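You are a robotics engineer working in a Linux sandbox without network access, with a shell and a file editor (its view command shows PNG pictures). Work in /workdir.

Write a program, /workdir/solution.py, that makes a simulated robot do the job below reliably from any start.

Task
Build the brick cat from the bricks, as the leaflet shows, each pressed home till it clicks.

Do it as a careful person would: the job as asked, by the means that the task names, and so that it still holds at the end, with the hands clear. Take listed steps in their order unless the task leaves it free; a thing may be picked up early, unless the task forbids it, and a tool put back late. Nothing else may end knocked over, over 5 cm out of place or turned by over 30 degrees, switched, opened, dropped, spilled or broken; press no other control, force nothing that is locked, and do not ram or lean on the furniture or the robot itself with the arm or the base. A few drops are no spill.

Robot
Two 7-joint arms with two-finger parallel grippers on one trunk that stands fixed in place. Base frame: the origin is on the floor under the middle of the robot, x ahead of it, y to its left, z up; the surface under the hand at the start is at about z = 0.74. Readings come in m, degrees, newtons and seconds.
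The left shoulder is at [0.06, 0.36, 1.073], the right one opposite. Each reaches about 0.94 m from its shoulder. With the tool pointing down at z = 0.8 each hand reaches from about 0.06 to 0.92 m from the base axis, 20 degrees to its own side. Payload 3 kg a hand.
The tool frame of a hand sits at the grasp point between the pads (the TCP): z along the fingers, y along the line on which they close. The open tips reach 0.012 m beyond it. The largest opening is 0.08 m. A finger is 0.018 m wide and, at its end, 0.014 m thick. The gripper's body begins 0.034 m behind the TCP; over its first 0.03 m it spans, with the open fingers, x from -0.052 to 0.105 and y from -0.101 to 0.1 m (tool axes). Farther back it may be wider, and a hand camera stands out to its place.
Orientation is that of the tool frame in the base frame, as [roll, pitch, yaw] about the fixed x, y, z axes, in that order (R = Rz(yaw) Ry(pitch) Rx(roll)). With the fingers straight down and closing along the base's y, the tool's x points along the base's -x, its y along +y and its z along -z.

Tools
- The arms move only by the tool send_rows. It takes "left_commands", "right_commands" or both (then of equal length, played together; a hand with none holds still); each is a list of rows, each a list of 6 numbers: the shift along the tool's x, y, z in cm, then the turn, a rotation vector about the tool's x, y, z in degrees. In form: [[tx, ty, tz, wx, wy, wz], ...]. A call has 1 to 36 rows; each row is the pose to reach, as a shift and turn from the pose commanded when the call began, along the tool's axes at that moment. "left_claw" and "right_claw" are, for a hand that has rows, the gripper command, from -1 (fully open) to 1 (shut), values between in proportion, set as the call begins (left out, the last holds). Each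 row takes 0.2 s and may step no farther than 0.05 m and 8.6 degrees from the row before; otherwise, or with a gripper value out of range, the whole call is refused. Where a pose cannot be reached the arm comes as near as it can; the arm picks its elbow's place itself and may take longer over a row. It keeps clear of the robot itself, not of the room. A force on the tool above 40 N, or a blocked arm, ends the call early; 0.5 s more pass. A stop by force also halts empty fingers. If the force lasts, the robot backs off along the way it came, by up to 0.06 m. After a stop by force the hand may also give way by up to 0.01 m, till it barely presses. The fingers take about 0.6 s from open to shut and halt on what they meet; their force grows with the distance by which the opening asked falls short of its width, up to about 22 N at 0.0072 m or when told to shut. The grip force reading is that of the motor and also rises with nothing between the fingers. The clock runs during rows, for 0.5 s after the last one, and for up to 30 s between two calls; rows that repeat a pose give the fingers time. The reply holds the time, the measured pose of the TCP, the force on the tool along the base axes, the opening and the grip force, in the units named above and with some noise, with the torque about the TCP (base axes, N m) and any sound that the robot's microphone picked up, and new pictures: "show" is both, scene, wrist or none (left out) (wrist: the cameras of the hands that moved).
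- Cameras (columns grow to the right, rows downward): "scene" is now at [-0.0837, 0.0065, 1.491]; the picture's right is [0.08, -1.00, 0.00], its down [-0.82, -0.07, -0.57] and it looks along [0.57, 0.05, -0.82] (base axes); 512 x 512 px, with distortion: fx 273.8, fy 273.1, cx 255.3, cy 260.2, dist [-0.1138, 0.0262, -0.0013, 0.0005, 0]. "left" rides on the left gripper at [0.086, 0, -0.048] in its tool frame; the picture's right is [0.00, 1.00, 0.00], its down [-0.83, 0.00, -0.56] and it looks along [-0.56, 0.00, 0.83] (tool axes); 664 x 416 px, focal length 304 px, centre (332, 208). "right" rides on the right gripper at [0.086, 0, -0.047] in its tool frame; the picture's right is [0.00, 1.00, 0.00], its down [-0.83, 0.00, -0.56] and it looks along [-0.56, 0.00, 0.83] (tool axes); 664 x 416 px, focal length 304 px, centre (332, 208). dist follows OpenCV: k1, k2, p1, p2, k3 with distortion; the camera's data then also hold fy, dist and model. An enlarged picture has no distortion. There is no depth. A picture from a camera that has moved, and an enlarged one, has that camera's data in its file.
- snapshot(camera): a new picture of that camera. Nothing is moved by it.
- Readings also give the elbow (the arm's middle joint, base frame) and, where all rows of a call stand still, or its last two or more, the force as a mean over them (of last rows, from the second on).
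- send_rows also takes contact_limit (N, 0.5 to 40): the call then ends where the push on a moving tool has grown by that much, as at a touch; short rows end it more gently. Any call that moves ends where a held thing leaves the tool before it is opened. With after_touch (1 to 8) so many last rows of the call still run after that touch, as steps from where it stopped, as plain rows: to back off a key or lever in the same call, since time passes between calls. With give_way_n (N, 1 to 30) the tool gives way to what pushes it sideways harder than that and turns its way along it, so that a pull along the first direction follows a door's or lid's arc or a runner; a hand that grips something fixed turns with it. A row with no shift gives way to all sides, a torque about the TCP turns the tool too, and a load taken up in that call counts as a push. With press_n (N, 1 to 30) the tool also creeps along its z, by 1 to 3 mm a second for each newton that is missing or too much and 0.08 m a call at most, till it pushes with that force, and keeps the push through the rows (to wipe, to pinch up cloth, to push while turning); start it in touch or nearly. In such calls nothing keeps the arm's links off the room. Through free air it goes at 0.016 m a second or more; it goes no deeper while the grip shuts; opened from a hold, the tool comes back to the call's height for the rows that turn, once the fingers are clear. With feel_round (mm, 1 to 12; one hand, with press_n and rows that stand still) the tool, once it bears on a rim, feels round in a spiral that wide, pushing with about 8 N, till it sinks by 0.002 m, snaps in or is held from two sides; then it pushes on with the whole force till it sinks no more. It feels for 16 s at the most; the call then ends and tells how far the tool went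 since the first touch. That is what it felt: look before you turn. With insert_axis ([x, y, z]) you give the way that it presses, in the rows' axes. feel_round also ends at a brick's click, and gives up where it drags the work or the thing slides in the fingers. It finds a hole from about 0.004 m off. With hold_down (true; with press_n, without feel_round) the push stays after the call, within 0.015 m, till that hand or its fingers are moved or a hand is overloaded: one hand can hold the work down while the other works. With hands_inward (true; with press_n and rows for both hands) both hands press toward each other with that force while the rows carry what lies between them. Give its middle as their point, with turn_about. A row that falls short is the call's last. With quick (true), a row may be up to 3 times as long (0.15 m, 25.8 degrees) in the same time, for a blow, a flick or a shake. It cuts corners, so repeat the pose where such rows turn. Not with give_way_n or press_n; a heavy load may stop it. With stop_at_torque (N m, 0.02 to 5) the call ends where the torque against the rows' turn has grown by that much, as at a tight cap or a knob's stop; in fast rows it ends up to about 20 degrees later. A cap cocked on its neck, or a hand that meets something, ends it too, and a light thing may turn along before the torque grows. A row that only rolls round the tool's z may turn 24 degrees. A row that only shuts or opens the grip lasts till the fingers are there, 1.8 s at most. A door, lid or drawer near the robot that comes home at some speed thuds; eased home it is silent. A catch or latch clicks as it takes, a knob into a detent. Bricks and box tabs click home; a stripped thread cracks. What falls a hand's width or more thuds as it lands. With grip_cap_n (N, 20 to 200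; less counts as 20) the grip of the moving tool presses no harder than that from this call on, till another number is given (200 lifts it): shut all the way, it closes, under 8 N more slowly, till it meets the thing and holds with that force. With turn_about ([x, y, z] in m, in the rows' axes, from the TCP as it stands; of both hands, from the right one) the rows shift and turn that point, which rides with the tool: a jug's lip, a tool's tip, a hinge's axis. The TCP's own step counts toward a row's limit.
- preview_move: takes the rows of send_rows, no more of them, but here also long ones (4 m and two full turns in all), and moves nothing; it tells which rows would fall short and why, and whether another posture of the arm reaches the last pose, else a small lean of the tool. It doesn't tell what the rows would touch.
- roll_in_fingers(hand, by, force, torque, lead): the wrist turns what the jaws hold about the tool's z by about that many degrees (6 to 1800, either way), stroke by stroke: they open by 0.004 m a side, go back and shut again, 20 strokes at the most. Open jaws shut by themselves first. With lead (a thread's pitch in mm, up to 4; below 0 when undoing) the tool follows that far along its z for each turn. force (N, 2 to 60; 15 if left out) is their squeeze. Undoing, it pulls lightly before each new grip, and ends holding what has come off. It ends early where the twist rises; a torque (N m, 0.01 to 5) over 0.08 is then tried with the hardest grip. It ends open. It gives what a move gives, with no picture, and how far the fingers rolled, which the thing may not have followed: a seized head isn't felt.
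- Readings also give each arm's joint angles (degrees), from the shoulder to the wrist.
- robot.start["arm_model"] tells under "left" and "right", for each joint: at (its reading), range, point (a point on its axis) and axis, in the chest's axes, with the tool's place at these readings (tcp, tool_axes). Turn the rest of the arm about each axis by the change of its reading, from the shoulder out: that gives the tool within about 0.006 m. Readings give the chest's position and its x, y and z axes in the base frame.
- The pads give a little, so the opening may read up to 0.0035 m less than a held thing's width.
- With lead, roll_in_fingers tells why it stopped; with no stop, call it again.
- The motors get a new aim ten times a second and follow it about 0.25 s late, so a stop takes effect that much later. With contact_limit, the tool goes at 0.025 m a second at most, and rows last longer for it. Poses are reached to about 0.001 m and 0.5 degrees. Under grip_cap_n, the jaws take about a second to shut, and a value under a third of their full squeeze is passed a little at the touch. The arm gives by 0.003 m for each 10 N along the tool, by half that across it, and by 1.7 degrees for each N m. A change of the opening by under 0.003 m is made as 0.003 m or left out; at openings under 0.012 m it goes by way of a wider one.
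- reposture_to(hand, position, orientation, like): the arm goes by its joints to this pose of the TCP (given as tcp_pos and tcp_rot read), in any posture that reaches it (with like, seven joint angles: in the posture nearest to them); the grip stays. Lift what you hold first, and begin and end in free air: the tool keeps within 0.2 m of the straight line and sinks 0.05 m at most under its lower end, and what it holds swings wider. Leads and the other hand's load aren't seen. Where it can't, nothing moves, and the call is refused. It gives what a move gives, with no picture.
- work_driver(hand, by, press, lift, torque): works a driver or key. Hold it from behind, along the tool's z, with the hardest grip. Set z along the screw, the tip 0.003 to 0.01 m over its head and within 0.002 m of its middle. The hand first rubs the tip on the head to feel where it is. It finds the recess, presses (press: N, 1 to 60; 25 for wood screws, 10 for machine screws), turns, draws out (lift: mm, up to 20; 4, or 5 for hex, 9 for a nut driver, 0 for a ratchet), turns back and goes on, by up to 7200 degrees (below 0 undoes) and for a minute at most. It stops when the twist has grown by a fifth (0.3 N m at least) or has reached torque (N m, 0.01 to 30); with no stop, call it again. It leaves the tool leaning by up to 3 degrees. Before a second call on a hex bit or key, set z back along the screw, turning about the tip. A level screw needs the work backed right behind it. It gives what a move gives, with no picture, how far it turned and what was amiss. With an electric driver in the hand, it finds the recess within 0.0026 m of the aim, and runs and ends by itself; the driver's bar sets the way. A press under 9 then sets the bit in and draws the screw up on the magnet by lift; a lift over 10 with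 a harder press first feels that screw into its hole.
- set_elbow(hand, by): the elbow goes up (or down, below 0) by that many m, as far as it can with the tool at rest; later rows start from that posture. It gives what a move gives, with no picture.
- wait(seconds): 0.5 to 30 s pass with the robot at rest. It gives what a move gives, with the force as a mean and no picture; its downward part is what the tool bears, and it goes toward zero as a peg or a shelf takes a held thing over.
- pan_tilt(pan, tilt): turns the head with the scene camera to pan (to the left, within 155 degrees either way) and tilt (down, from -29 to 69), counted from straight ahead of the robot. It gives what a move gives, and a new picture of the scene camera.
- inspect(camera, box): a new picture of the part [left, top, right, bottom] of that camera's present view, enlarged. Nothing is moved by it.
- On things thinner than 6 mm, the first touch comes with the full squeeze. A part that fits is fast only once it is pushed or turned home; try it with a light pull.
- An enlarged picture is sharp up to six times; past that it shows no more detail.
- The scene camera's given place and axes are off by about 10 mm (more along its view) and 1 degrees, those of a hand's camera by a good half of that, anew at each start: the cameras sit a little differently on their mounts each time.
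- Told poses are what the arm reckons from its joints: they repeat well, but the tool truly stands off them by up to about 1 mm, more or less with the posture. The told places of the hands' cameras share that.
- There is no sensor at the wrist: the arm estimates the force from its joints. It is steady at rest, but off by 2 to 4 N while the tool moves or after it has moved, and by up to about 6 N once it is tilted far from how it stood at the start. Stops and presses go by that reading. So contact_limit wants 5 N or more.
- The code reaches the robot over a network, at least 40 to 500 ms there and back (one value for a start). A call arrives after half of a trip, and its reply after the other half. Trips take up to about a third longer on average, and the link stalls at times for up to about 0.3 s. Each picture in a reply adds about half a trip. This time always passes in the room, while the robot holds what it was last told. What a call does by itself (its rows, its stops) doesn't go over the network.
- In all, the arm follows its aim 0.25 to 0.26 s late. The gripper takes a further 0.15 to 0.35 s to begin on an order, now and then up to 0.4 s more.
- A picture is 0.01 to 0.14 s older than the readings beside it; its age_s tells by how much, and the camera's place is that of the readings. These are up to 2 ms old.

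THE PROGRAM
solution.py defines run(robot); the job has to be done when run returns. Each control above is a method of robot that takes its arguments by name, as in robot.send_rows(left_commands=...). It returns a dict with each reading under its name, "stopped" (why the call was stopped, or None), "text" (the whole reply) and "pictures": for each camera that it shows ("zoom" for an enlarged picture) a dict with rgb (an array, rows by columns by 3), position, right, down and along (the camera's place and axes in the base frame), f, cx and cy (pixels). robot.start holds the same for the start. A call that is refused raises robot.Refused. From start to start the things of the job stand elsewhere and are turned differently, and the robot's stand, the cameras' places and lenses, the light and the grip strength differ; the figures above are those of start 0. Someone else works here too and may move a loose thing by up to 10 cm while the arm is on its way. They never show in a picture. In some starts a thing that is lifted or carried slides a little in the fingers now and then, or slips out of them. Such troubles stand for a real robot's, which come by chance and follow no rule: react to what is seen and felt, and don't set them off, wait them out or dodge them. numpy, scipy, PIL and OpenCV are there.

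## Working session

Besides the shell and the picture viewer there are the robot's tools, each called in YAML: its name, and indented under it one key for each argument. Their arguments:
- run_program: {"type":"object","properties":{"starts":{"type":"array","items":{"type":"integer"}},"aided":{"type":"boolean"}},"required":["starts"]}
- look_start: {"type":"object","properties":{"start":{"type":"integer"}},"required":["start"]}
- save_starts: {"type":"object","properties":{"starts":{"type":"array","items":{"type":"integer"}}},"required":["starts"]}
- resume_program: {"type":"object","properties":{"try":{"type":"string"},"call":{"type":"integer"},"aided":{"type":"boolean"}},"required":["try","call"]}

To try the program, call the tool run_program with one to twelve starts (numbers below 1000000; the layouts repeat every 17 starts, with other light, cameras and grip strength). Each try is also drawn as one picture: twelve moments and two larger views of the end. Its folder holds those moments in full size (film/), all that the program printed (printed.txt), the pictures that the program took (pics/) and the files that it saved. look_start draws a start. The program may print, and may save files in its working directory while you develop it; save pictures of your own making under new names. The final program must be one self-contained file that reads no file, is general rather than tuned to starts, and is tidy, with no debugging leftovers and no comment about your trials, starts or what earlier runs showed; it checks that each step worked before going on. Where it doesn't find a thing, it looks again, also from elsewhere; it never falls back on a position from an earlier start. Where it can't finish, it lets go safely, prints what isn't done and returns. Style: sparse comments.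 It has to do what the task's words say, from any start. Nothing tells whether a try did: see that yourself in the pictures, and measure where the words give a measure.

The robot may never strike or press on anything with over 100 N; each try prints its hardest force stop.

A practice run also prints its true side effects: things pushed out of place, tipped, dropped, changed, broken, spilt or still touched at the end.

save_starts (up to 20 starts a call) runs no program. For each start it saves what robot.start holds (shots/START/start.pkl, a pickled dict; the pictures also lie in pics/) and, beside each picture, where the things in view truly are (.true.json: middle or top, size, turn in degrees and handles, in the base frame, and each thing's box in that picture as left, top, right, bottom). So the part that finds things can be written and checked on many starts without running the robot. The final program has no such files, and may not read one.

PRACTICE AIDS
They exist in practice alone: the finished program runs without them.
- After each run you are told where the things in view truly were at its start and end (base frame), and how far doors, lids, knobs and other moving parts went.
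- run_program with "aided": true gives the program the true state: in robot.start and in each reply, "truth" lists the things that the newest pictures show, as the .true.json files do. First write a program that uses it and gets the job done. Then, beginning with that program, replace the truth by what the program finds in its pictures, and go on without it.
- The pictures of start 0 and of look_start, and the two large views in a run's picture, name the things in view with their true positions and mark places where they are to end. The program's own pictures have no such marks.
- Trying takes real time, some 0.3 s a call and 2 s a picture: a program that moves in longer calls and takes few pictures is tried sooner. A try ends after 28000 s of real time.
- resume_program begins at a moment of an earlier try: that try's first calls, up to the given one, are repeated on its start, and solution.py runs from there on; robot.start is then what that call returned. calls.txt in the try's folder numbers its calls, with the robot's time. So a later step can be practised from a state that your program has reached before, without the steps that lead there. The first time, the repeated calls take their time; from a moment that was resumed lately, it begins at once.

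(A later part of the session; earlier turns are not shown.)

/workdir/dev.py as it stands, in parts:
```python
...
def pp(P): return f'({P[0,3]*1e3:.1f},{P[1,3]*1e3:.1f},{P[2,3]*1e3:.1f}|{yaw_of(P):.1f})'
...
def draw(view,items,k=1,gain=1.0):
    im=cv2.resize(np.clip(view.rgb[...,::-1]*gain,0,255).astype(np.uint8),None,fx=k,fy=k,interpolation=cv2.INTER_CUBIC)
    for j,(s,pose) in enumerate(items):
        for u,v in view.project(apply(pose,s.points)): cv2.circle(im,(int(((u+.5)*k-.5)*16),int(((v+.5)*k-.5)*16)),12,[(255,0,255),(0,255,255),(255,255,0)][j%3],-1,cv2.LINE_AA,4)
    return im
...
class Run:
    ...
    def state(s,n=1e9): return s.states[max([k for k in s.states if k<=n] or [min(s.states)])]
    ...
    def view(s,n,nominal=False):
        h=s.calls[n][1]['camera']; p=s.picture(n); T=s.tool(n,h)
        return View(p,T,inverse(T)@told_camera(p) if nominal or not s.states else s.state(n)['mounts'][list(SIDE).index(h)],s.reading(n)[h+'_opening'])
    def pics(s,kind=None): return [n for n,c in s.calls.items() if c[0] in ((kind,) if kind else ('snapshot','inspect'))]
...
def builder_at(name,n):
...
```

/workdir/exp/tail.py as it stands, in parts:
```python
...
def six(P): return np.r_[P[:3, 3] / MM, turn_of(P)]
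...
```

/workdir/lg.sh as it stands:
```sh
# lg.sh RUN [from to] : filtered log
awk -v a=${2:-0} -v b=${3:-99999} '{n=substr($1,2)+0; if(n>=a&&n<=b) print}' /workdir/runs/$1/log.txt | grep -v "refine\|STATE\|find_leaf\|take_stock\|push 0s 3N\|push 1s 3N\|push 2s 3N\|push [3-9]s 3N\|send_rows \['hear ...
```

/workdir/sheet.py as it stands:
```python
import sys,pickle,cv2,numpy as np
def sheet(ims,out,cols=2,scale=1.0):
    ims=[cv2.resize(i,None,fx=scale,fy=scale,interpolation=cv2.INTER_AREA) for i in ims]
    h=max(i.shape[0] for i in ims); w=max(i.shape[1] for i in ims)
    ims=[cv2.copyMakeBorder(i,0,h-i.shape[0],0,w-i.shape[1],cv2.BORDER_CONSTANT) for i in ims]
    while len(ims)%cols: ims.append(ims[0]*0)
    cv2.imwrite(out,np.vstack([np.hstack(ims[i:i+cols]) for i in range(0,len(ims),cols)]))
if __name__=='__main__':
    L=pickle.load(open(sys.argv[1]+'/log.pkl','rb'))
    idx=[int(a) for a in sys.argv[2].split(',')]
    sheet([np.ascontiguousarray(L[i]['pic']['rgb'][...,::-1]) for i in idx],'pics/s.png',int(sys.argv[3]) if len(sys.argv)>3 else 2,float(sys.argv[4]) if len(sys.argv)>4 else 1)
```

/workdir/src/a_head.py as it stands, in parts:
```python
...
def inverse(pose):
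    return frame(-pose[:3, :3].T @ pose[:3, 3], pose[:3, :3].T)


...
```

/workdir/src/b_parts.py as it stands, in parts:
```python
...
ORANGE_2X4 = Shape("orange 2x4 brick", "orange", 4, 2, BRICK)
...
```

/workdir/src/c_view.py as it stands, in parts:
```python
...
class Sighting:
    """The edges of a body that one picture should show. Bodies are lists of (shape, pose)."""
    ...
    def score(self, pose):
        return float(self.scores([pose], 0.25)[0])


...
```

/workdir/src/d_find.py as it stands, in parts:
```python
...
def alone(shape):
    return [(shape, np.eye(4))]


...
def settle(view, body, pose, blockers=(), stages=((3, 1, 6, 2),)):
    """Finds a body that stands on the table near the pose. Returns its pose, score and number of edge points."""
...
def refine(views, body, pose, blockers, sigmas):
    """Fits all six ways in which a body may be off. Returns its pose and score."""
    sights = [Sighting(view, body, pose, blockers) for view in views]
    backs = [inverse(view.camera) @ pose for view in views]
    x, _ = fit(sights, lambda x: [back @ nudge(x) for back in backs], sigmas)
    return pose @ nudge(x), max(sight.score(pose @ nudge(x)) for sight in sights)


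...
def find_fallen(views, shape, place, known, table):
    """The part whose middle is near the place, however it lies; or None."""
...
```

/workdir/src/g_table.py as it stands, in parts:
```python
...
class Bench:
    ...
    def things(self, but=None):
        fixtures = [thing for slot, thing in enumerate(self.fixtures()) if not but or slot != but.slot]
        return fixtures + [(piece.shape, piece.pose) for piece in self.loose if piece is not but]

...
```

```bash
cd /workdir && W=210 sh lg.sh 025_start306 375 900 | grep -v "find_base\|hover\|watch_held\|sight\|survey\|work TROUBLE\|send_rows" 
```

```text
[376] DROP brown sloped brick [0.67 -0.02 0.91]
[377] add_next TROUBLE the brown sloped brick slipped out of the fingers
[413] find_fallen 23s brown sloped brick near [0.67 -0.02 0.85] views 6 [673.82 -17.66 842.39] up [0. -0. 1.] 0.54
[416] watch_base 0s (699.2,12.3,740.6|-93.4) [0.01 0.02]
[421] pick 39s left orange 2x4 brick (697.7,-20.0,830.2|-3.1) grip [0. 0. 20.] [0.01 0.02 -93.15] op 0.0629 held [-0.42 -0. 20.01]
[426] watch_base 0s (789.0,102.7,741.0|-93.2) [0.02 0.02]
[426] shift_cat 70s True (789.0,102.7,740.5|-93.2)
[453] find_fallen 0s brown sloped brick near [0.78 0.11 0.76] views 4 None
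[465] find_fallen 27s brown sloped brick near [0.77 0.12 0.8 ] views 4 None
[480] find_fallen 16s brown sloped brick near [0.77 0.05 0.81] views 5 None
[534] find_fallen 0s brown sloped brick near [0.78 0.1 0.76] views 4 None
[546] find_fallen 7s brown sloped brick near [0.77 0.05 0.81] views 4 None
[564] find_fallen 23s brown sloped brick near [0.5 0.02 0.75] views 6 None
[566] watch_base 0s (789.1,102.5,740.8|-93.2) [-0.02 0.03]
[571] pick 38s left orange 2x4 brick (787.6,70.9,830.4|-3.4) grip [0. 0. 20.] [-0.02 0.03 -3.37] op 0.0308 held [0.44 0. 19.48]
[576] watch_base 0s (753.9,81.6,740.4|-93.1) [-0.03 0.03]
[576] shift_cat 53s True (753.9,81.6,740.5|-93.1)
[576] add_next TROUBLE the brown sloped brick is not to be seen
[635] find_fallen 13s brown sloped brick near [0.76 0.13 0.79] views 4 None
[650] find_fallen 8s brown sloped brick near [0.73 0.07 0.79] views 5 None
[662] find_fallen 0s brown sloped brick near [0.74 0.08 0.76] views 4 None
[664] watch_base 0s (753.5,81.1,740.4|-93.2) [-0.02 0.03]
[669] pick 14s left orange 2x4 brick (752.9,49.8,830.0|-3.2) grip [0. 0. 20.] [-0.02 0.03 -3.22] op 0.0308 held [0.11 0. 20.15]
[674] watch_base 0s (718.3,60.3,740.6|-92.7) [-0.03 0.03]
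[674] shift_cat 30s True (718.3,60.3,740.5|-92.7)
[674] add_next TROUBLE the brown sloped brick is not to be seen
[739] find_fallen 18s brown sloped brick near [0.69 0.03 0.85] views 5 [692.42 29.34 842.35] up [0. -0. 1.] 0.52
[741] watch_base 0s (717.9,60.1,741.0|-92.7) [0.01 0.02]
[746] pick 27s left orange 2x4 brick (716.6,28.1,830.6|-2.5) grip [0. 0. 20.] [0.01 0.02 -92.5 ] op 0.0629 held [0.13 -0. 19.47]
[751] watch_base 0s (808.7,151.2,741.0|-92.9) [0.02 0.01]
[751] shift_cat 48s True (808.7,151.2,740.5|-92.9)
[775] find_fallen 0s brown sloped brick near [0.8 0.16 0.76] views 4 None
[793] find_fallen 21s brown sloped brick near [0.52 0.07 0.75] views 6 None
[805] find_fallen 0s brown sloped brick near [0.78 0.11 0.84] views 4 None
[859] find_fallen 12s brown sloped brick near [0.78 0.12 0.84] views 4 [783.01 120.53 842.09] up [0. -0. 1.] 0.48
[861] watch_base 0s (808.4,151.3,740.6|-92.7) [-0.01 0.01]
[866] pick 22s left orange 2x4 brick (807.1,119.7,830.2|-3.0) grip [-0. -4. 20.] [-0.01 0.01 86.99] op 0.0629 held [-4.17 -0. 20.77]
[871] watch_base 0s (773.8,129.5,740.8|-92.9) [-0.03 0.01]
[871] shift_cat 37s True (773.8,129.5,740.5|-92.9)
[875] pick TROUBLE the brown sloped brick has moved
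[875] pick TROUBLE the brown sloped brick has moved
[875] add_next TROUBLE the brown sloped brick has moved
[880] watch_base 0s (773.8,129.5,740.8|-92.8) [-0.02 0.01]
[885] pick 18s left orange 2x4 brick (772.2,98.2,830.4|-2.9) grip [-0. -4. 20.] [-0.02 0.01 87.11] op 0.0629 held [-4.58 0. 20.18]
[890] watch_base 0s (738.1,108.8,740.9|-92.3) [-0.03 -0. ]
[890] shift_cat 34s True (738.1,108.8,740.5|-92.3)
[892] pick TROUBLE the brown sloped brick is no longer where it was
[892] pick TROUBLE the brown sloped brick is no longer where it was
[892] add_next TROUBLE the brown sloped brick is no longer where it was
```

View /workdir/runs/025_start306/film.png

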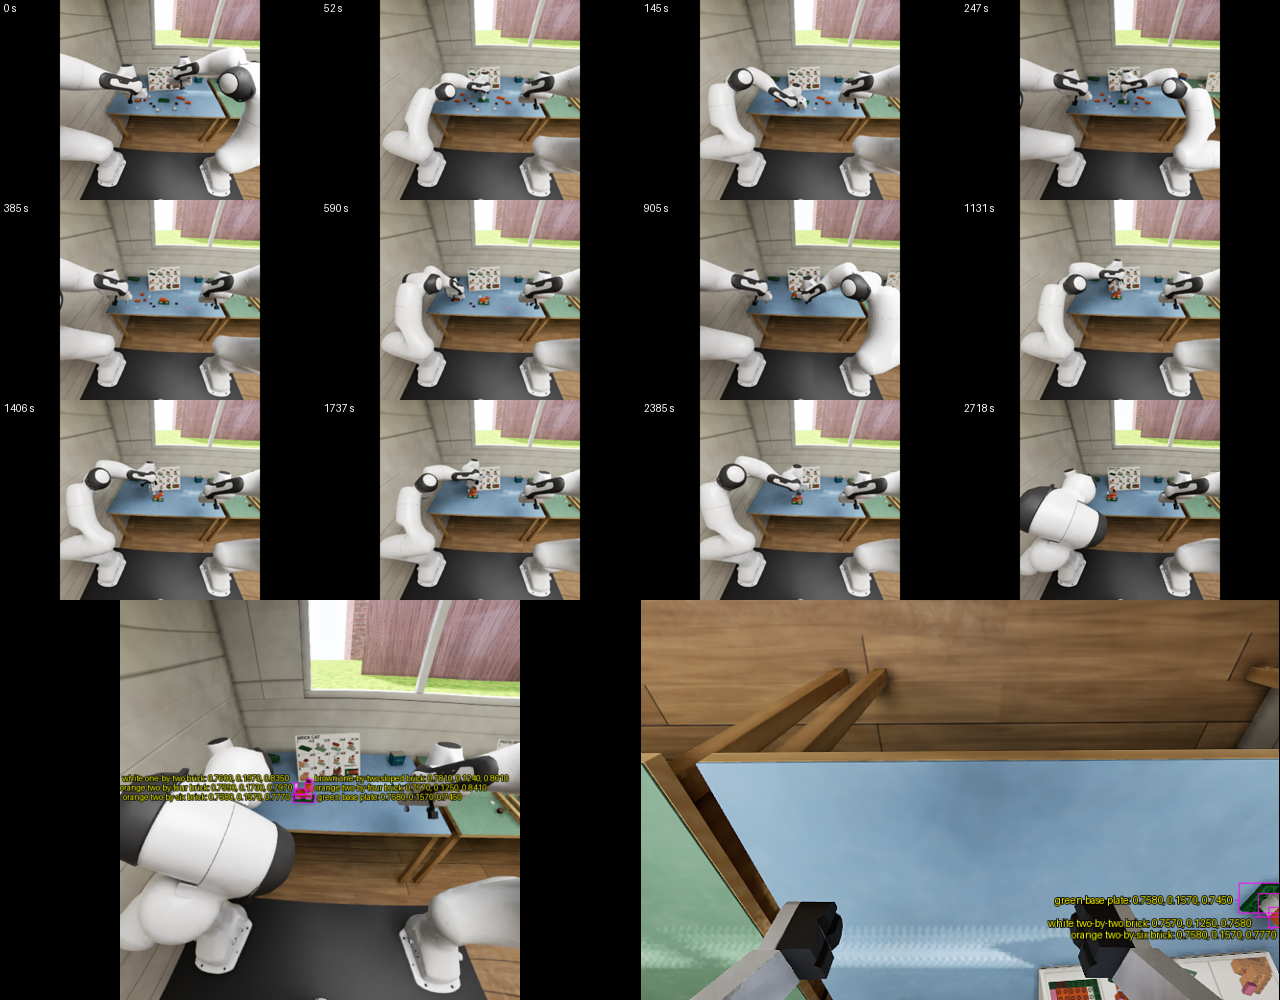

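```bash
cd /workdir && W=210 sh lg.sh 025_start308 345 400 | grep -v "find_base\|hover\|watch_held\|sight\|survey\|work TROUBLE" ; W=230 sh lg.sh 025_start309 165 340 | grep -v "find_base\|hover\|watch_held\|sight\|survey\|work TROUBLE" | uniq;  W=230 sh lg.sh 025_start309 540 620 | grep -v "find_base\|hover\|watch_held\|sight\|survey\|work TROUBLE" | uniq
```

```text
[346] DROP orange 2x4 brick [0.67 -0.04 0.88]
[347] add_next TROUBLE the orange 2x4 brick slipped out of the fingers
[380] find_fallen 24s orange 2x4 brick near [0.69 -0. 0.84] views 5 [683.26 -0.27 824.92] up [0.31 0.95 0.01] 0.60
[380] plan_turn 1s left cost 0.1 w 64 pick [-19.93 6.6 -108.33] put [0.67 0.27 0.76] [38.11 -22. -120. ] up [-0. 0.42 0.91]
[385] pick TROUBLE the orange 2x4 brick has moved
[385] pick TROUBLE the orange 2x4 brick has moved
[385] prepare TROUBLE the orange 2x4 brick has moved
[388] plan_turn 2s left cost 0.1 w 64 pick [-19.93 6.6 -108.33] put [0.67 0.27 0.76] [38.11 -22. -120. ] up [-0. 0.42 0.91]
[392] pick TROUBLE the orange 2x4 brick has moved
[392] pick TROUBLE the orange 2x4 brick has moved
[392] prepare TROUBLE the orange 2x4 brick has moved
[395] plan_turn 1s left cost 0.1 w 64 pick [-19.93 6.6 -108.33] put [0.67 0.27 0.76] [38.11 -22. -120. ] up [-0. 0.42 0.91]
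[399] pick TROUBLE the orange 2x4 brick has moved
[399] pick TROUBLE the orange 2x4 brick has moved
[399] prepare TROUBLE the orange 2x4 brick has moved
[194] find_fallen 32s orange 2x4 brick near [0.74 -0.09 0.76] views 4 [742.71 -97.97 759.38] up [0. 0. 1.] 0.42
[199] pick TROUBLE the orange 2x4 brick has moved
[199] add_next TROUBLE the orange 2x4 brick has moved
[211] pick 28s right orange 2x4 brick (742.7,-97.7,747.7|159.5) grip [0. 0. 20.] [0. -0. 159.5] op 0.0311 held [0.19 -0. 20.42]
[214] watch_base 1s (661.9,-34.0,742.5|-107.2) [-0. 0.]
[216] send_rows ["stopped in row 3 (right hand): the force on the tool changed by as much as was asked; the commanded pose now lies on the row's line, as far along as the tool got"]
[216] add_next TROUBLE the right hand was held up on its way
[220] send_rows ["stopped in row 11 (right hand): the force on the tool changed by as much as was asked; the commanded pose now lies on the row's line, as far along as the tool got"]
[222] set_down 47s (670.0,-275.0,769.0|-120.0)
[251] find_fallen 23s orange 2x4 brick near [0.67 -0.27 0.76] views 5 [670.8 -275.01 754.22] up [0.01 -0. -1. ] 0.86
[251] plan_turn 1s right cost 24.7 w 64 pick [10.51 18.18 149.95] put [0.67 -0.27 0.77] [-52. 0. 90.] up [-0. -0.96 -0.29]
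[258] pick 36s right orange 2x4 brick (672.3,-275.7,765.9|-120.2) grip [-0.01 -0.05 4.89] [10.57 18.14 149.77] op 0.0633 held [-1.87 0. -4.01]
[263] set_down 18s (670.0,-275.0,768.4|-90.0)
[288] find_fallen 37s orange 2x4 brick near [0.67 -0.28 0.76] views 5 [671.44 -278.03 758.67] up [0.04 -1. -0. ] 0.65
[288] plan_turn 1s right cost -0.3 w 64 pick [43.96 1.76 -87.7 ] put [0.67 -0.27 0.76] [-18.19 -10.5 -60. ] up [0. 0.42 0.91]
[295] pick 36s right orange 2x4 brick (670.7,-267.9,758.7|2.2) grip [0. 4. 11.7] [43.97 1.71 -87.77] op 0.0633 held [5.97 -0. 11.35]
[296] send_rows ['stopped in row 11 (right hand): the held thing left the tool; the commanded pose is now the measured one']
[296] set_down TROUBLE the right hand was held up on its way
[296] prepare TROUBLE the right hand was held up on its way
[327] find_fallen 39s orange 2x4 brick near [0.66 -0.27 0.76] views 5 [661.07 -268.61 753.3 ] up [0. 0. 1.] 0.74
[334] pick 33s right orange 2x4 brick (661.7,-268.4,741.6|33.2) grip [0. 0. 20.] [0. -0. 33.2] op 0.0308 held [0.02 -0. 19.2 ]
[337] watch_base 0s (662.4,-34.7,743.3|-107.2) [-0. 0.]
[540] pick 25s right pink tile (768.3,-124.9,741.6|38.0) grip [-0. -4. 13.] [0. -0. 127.98] op 0.0311 held [-3.8 -0. 11.69]
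[542] send_rows ['heard: thud']
[542] DROP pink tile [0.73 -0.11 0.88]
[543] add_next TROUBLE the pink tile slipped out of the fingers
[570] find_fallen 11s pink tile near [0.74 -0.12 0.75] views 4 [738.68 -116.3 744.8 ] up [0. 0. 1.] 0.74
[576] send_rows ["stopped in row 12 (right hand): the force on the tool changed by as much as was asked; the commanded pose now lies on the row's line, as far along as the tool got"]
[579] send_rows ['stopped in row 4 (right hand): the held thing left the tool; the commanded pose is now the measured one']
[579] pick TROUBLE the right hand was held up on its way
[579] prepare TROUBLE the right hand was held up on its way
[605] find_fallen 11s pink tile near [0.74 -0.12 0.75] views 4 [741.94 -121.47 744.8 ] up [0. 0. 1.] 0.71
[611] send_rows ["stopped in row 12 (right hand): the force on the tool changed by as much as was asked; the commanded pose now lies on the row's line, as far along as the tool got"]
[614] pick 32s right pink tile (742.3,-121.6,741.6|30.6) grip [0. 0. 14.14] [6.89 4.07 120.56] op 0.0311 held [1.99 0. 11.94]
[617] send_rows ["stopped in row 11 (right hand): the force on the tool changed by as much as was asked; the commanded pose now lies on the row's line, as far along as the tool got"]
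[619] set_down 15s (759.8,-139.7,753.7|-59.7)
```

```bash
cd /workdir && awk '{n=substr($1,2)+0; if(n>=194&&n<=222) print}' runs/025_start309/log.txt | grep -v "survey\|STATE" | cut -c1-200; cat > t20.py <<'EOF'
from dev import *
r=Run('025_start309'); ims=[]
ns=[n for n in r.pics() if 190<n<216]; print(ns)
for n in ns[-6:]:
    v=r.view(n); st=r.state(n); ims.append(cv2.resize(v.rgb[...,::-1].astype(np.uint8),(664,416)))
cv2.imwrite('/tmp/a.png',np.vstack([np.hstack(ims[:3]),np.hstack(ims[3:])]))
r=Run('025_start308'); ims=[]
ns=[n for n in r.pics() if 377<n<386]; print(ns)
for n in ns[-3:]:
    v=r.view(n); st=r.state(n); ims.append(cv2.resize(v.rgb[...,::-1].astype(np.uint8),(664,416)))
cv2.imwrite('/tmp/a.png',np.vstack([cv2.imread('/tmp/a.png'),np.hstack(ims)]))
EOF
python t20.py
```

```text
[194] refine 0s orange 2x4 brick x1 1.04
[194] refine 0s orange 2x4 brick x1 1.04
[194] refine 0s orange 2x4 brick x1 1.04
[194] refine 0s orange 2x4 brick x1 1.04
[194] refine 0s orange 2x4 brick x1 1.03
[194] refine 0s orange 2x4 brick x1 1.04
[194] refine 0s orange 2x4 brick x1 1.04
[194] refine 0s orange 2x4 brick x1 1.04
[194] refine 0s orange 2x4 brick x1 0.51
[194] refine 0s orange 2x4 brick x1 0.54
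[194] refine 0s orange 2x4 brick x1 0.74
[194] refine 0s orange 2x4 brick x1 1.04
[194] refine 0s orange 2x4 brick x1 0.62
[194] refine 0s orange 2x4 brick x1 0.95
[194] refine 0s orange 2x4 brick x1 0.52
[194] refine 0s orange 2x4 brick x1 0.53
[194] refine 0s orange 2x4 brick x1 0.50
[194] refine 0s orange 2x4 brick x1 0.54
[194] refine 0s orange 2x4 brick x1 0.75
[194] refine 0s orange 2x4 brick x1 1.04
[194] refine 0s orange 2x4 brick x1 1.01
[194] refine 0s orange 2x4 brick x1 1.04
[194] refine 0s orange 2x4 brick x1 0.42
[194] refine 0s orange 2x4 brick x1 0.43
[194] refine 0s orange 2x4 brick x1 0.52
[194] refine 0s orange 2x4 brick x1 0.52
[194] refine 0s orange 2x4 brick x1 0.50
[194] refine 0s orange 2x4 brick x1 0.51
[194] refine 0s orange 2x4 brick x1 0.44
[194] refine 0s orange 2x4 brick x1 0.52
[194] refine 0s orange 2x4 brick x1 0.43
[194] refine 0s orange 2x4 brick x1 0.44
[194] refine 0s orange 2x4 brick x1 0.43
[194] refine 0s orange 2x4 brick x1 0.44
[194] refine 0s orange 2x4 brick x1 0.42
[194] refine 0s orange 2x4 brick x1 0.42
[194] refine 0s orange 2x4 brick x1 0.40
[194] refine 0s orange 2x4 brick x1 0.41
[194] refine 0s orange 2x4 brick x1 0.66
[194] refine 0s orange 2x4 brick x1 0.66
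[194] refine 0s orange 2x4 brick x1 0.30
[194] refine 0s orange 2x4 brick x1 0.38
[194] refine 0s orange 2x4 brick x1 0.65
[194] refine 0s orange 2x4 brick x1 0.68
[194] refine 0s orange 2x4 brick x1 0.37
[194] refine 0s orange 2x4 brick x1 0.38
[194] refine 0s orange 2x4 brick x1 0.42
[194] refine 0s orange 2x4 brick x1 0.45
[194] refine 0s orange 2x4 brick x1 0.44
[194] refine 0s orange 2x4 brick x1 0.46
[194] refine 0s orange 2x4 brick x1 0.26
[194] refine 0s orange 2x4 brick x1 0.28
[194] refine 0s orange 2x4 brick x1 0.33
[194] refine 0s orange 2x4 brick x1 0.34
[194] refine 0s orange 2x4 brick x1 0.42
[194] refine 0s orange 2x4 brick x1 0.43
[194] refine 0s orange 2x4 brick x1 0.25
[194] refine 0s orange 2x4 brick x1 0.26
[194] refine 0s orange 2x4 brick x1 0.37
[194] refine 0s orange 2x4 brick x1 0.39
[194] refine 0s orange 2x4 brick x1 0.52
[194] refine 0s orange 2x4 brick x1 0.52
[194] refine 0s orange 2x4 brick x1 0.51
[194] refine 0s orange 2x4 brick x1 0.51
[194] refine 0s orange 2x4 brick x1 1.04
[194] refine 0s orange 2x4 brick x1 1.04
[194] refine 0s orange 2x4 brick x1 0.62
[194] refine 0s orange 2x4 brick x1 0.62
[194] refine 0s orange 2x4 brick x1 0.20
[194] refine 0s orange 2x4 brick x1 0.20
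[194] refine 0s orange 2x4 brick x1 1.04
[194] refine 0s orange 2x4 brick x1 1.04
[194] refine 0s orange 2x4 brick x1 0.14
[194] refine 0s orange 2x4 brick x1 0.14
[194] refine 0s orange 2x4 brick x1 0.04
[194] refine 0s orange 2x4 brick x1 0.04
[194] refine 0s orange 2x4 brick x1 0.52
[194] refine 0s orange 2x4 brick x1 0.52
[194] refine 0s orange 2x4 brick x1 0.05
[194] refine 0s orange 2x4 brick x1 0.05
[194] find_fallen 32s orange 2x4 brick near [ 0.74 -0.09  0.76] views 4 [742.71 -97.97 759.38] up [0. 0. 1.] 0.42
[197] take_stock 6s 10 []
[199] pick TROUBLE the orange 2x4 brick has moved
[199] pick TROUBLE the orange 2x4 brick has moved
[199] add_next TROUBLE the orange 2x4 brick has moved
[199] work TROUBLE the orange 2x4 brick has moved
[203] find_base 3s (663.0,-33.8,741.6|-107.2)
[203] refine 0s green base plate x4 0.75
[206] take_stock 4s 10 []
[211] pick 28s right orange 2x4 brick (742.7,-97.7,747.7|159.5) grip [ 0.  0. 20.] [  0.   -0.  159.5] op 0.0311 held [ 0.19 -0.   20.42]
[214] refine 0s orange 2x4 brick x1 0.16
[214] refine 0s orange 2x4 brick x1 0.16
[214] refine 0s orange 2x4 brick x1 0.17
[214] refine 0s orange 2x4 brick x1 0.18
[214] refine 0s orange 2x4 brick x1 0.47
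[214] refine 0s orange 2x4 brick x1 0.53
[214] watch_held 5s [-2.93  0.04 14.71] [-22.55   7.03] yaw 0.00
[214] refine 0s green base plate x4 0.56
[214] watch_base 1s (661.9,-34.0,742.5|-107.2) [-0.  0.]
[214] sight 5s home (664.1,-26.9,799.6|-107.2) slack 154 heading 73
[216] send_rows ["stopped in row 3 (right hand): the force on the tool changed by as much as was asked; the commanded pose now lies on the row's line, as far along as the tool got"]
[216] add_next TROUBLE the right hand was held up on its way
[216] work TROUBLE the right hand was held up on its way
[220] send_rows ["stopped in row 11 (right hand): the force on the tool changed by as much as was asked; the commanded pose now lies on the row's line, as far along as the tool got"]
[222] set_down 47s (670.0,-275.0,769.0|-120.0)
[191, 193, 194, 196, 197, 199, 203, 206, 208, 213, 214]
[379, 380, 383, 385]
```

View /tmp/a.png

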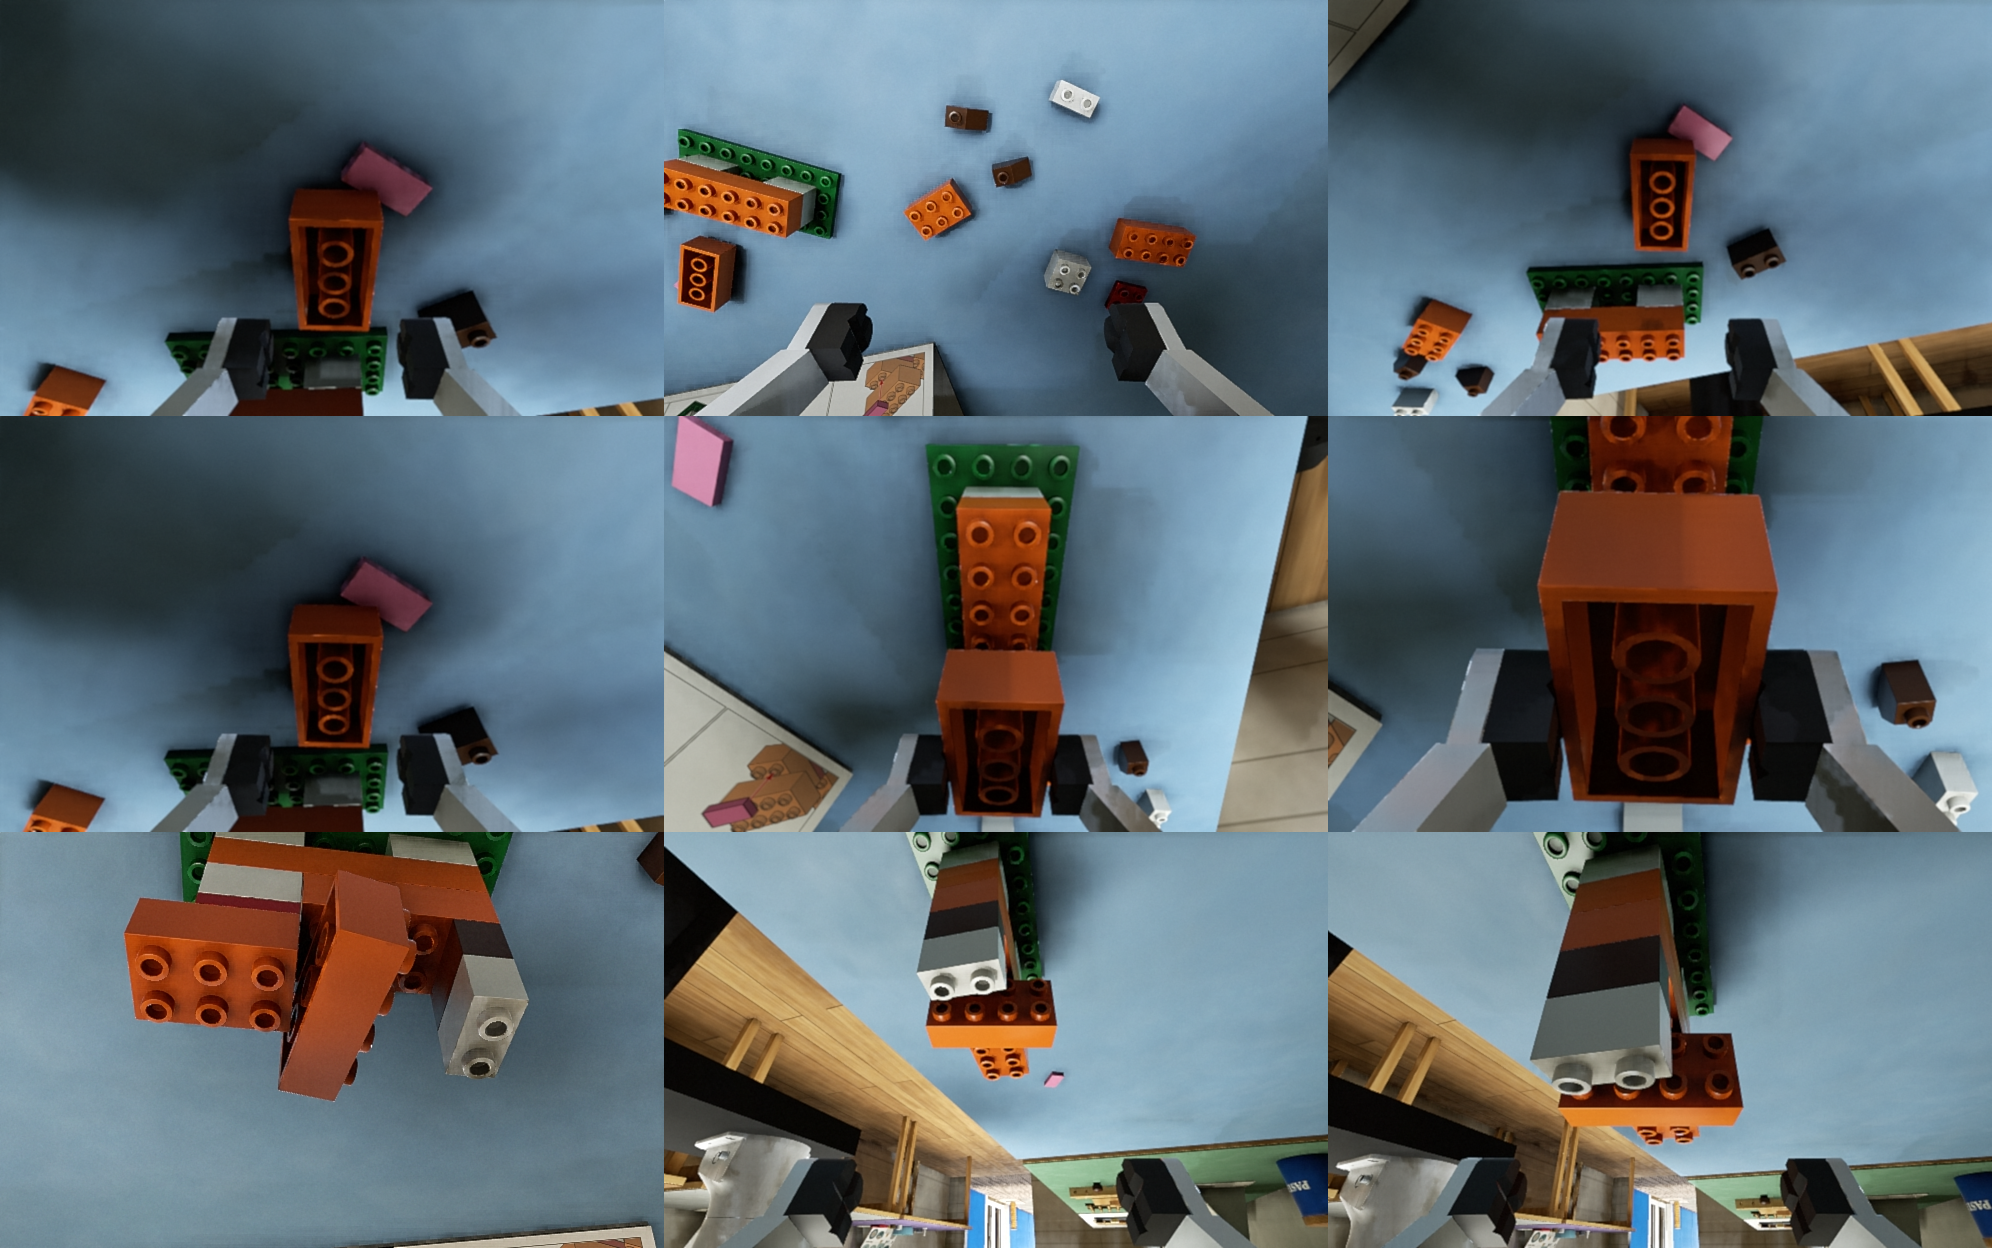

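```bash
cd /workdir && cat > t20.py <<'EOF'
from dev import *
r,b=builder_at('025_start308',347)
views=[r.view(n) for n in r.pics('inspect') if 364<n<=380]; print(len(views))
b.loose=[p for p in b.loose]
q=find_fallen(views,ORANGE_2X4,np.array([.69,0,.83]),b.things(),b.table); print(pp(q.pose),q.score)
for n in (383,385):
    v=r.view(n); P,s,c=settle(v,alone(ORANGE_2X4),q.pose,b.things()); print(n,six(P@inverse(q.pose)) if 0 else (P-q.pose)[:3,3]*1e3,s,c, Sighting(v,alone(ORANGE_2X4),q.pose,b.things()).score(q.pose))
    P,s=refine([v],alone(ORANGE_2X4),q.pose,b.things(),(1,1,1,1,1,1)); print((P-q.pose)[:3,3]*1e3,s)
cv2.imwrite('/tmp/a.png',np.hstack([draw(r.view(n),[(ORANGE_2X4,q.pose)],1.4) for n in (383,385)]))
EOF
python t20.py
```

```text
5
(679.6,-11.4,824.8|161.7) 0.5992267854887185
383 [-0.38  2.33  0.  ] 0.5250821018426229 311 0.15734334842173447
[-0.81 -0.62 -1.53] 0.38013361849816085
385 [-1.04  2.7   0.  ] 0.5548622353399959 245 0.1445534987529493
[-0.87 -0.46 -0.76] 0.2815526893716634
```

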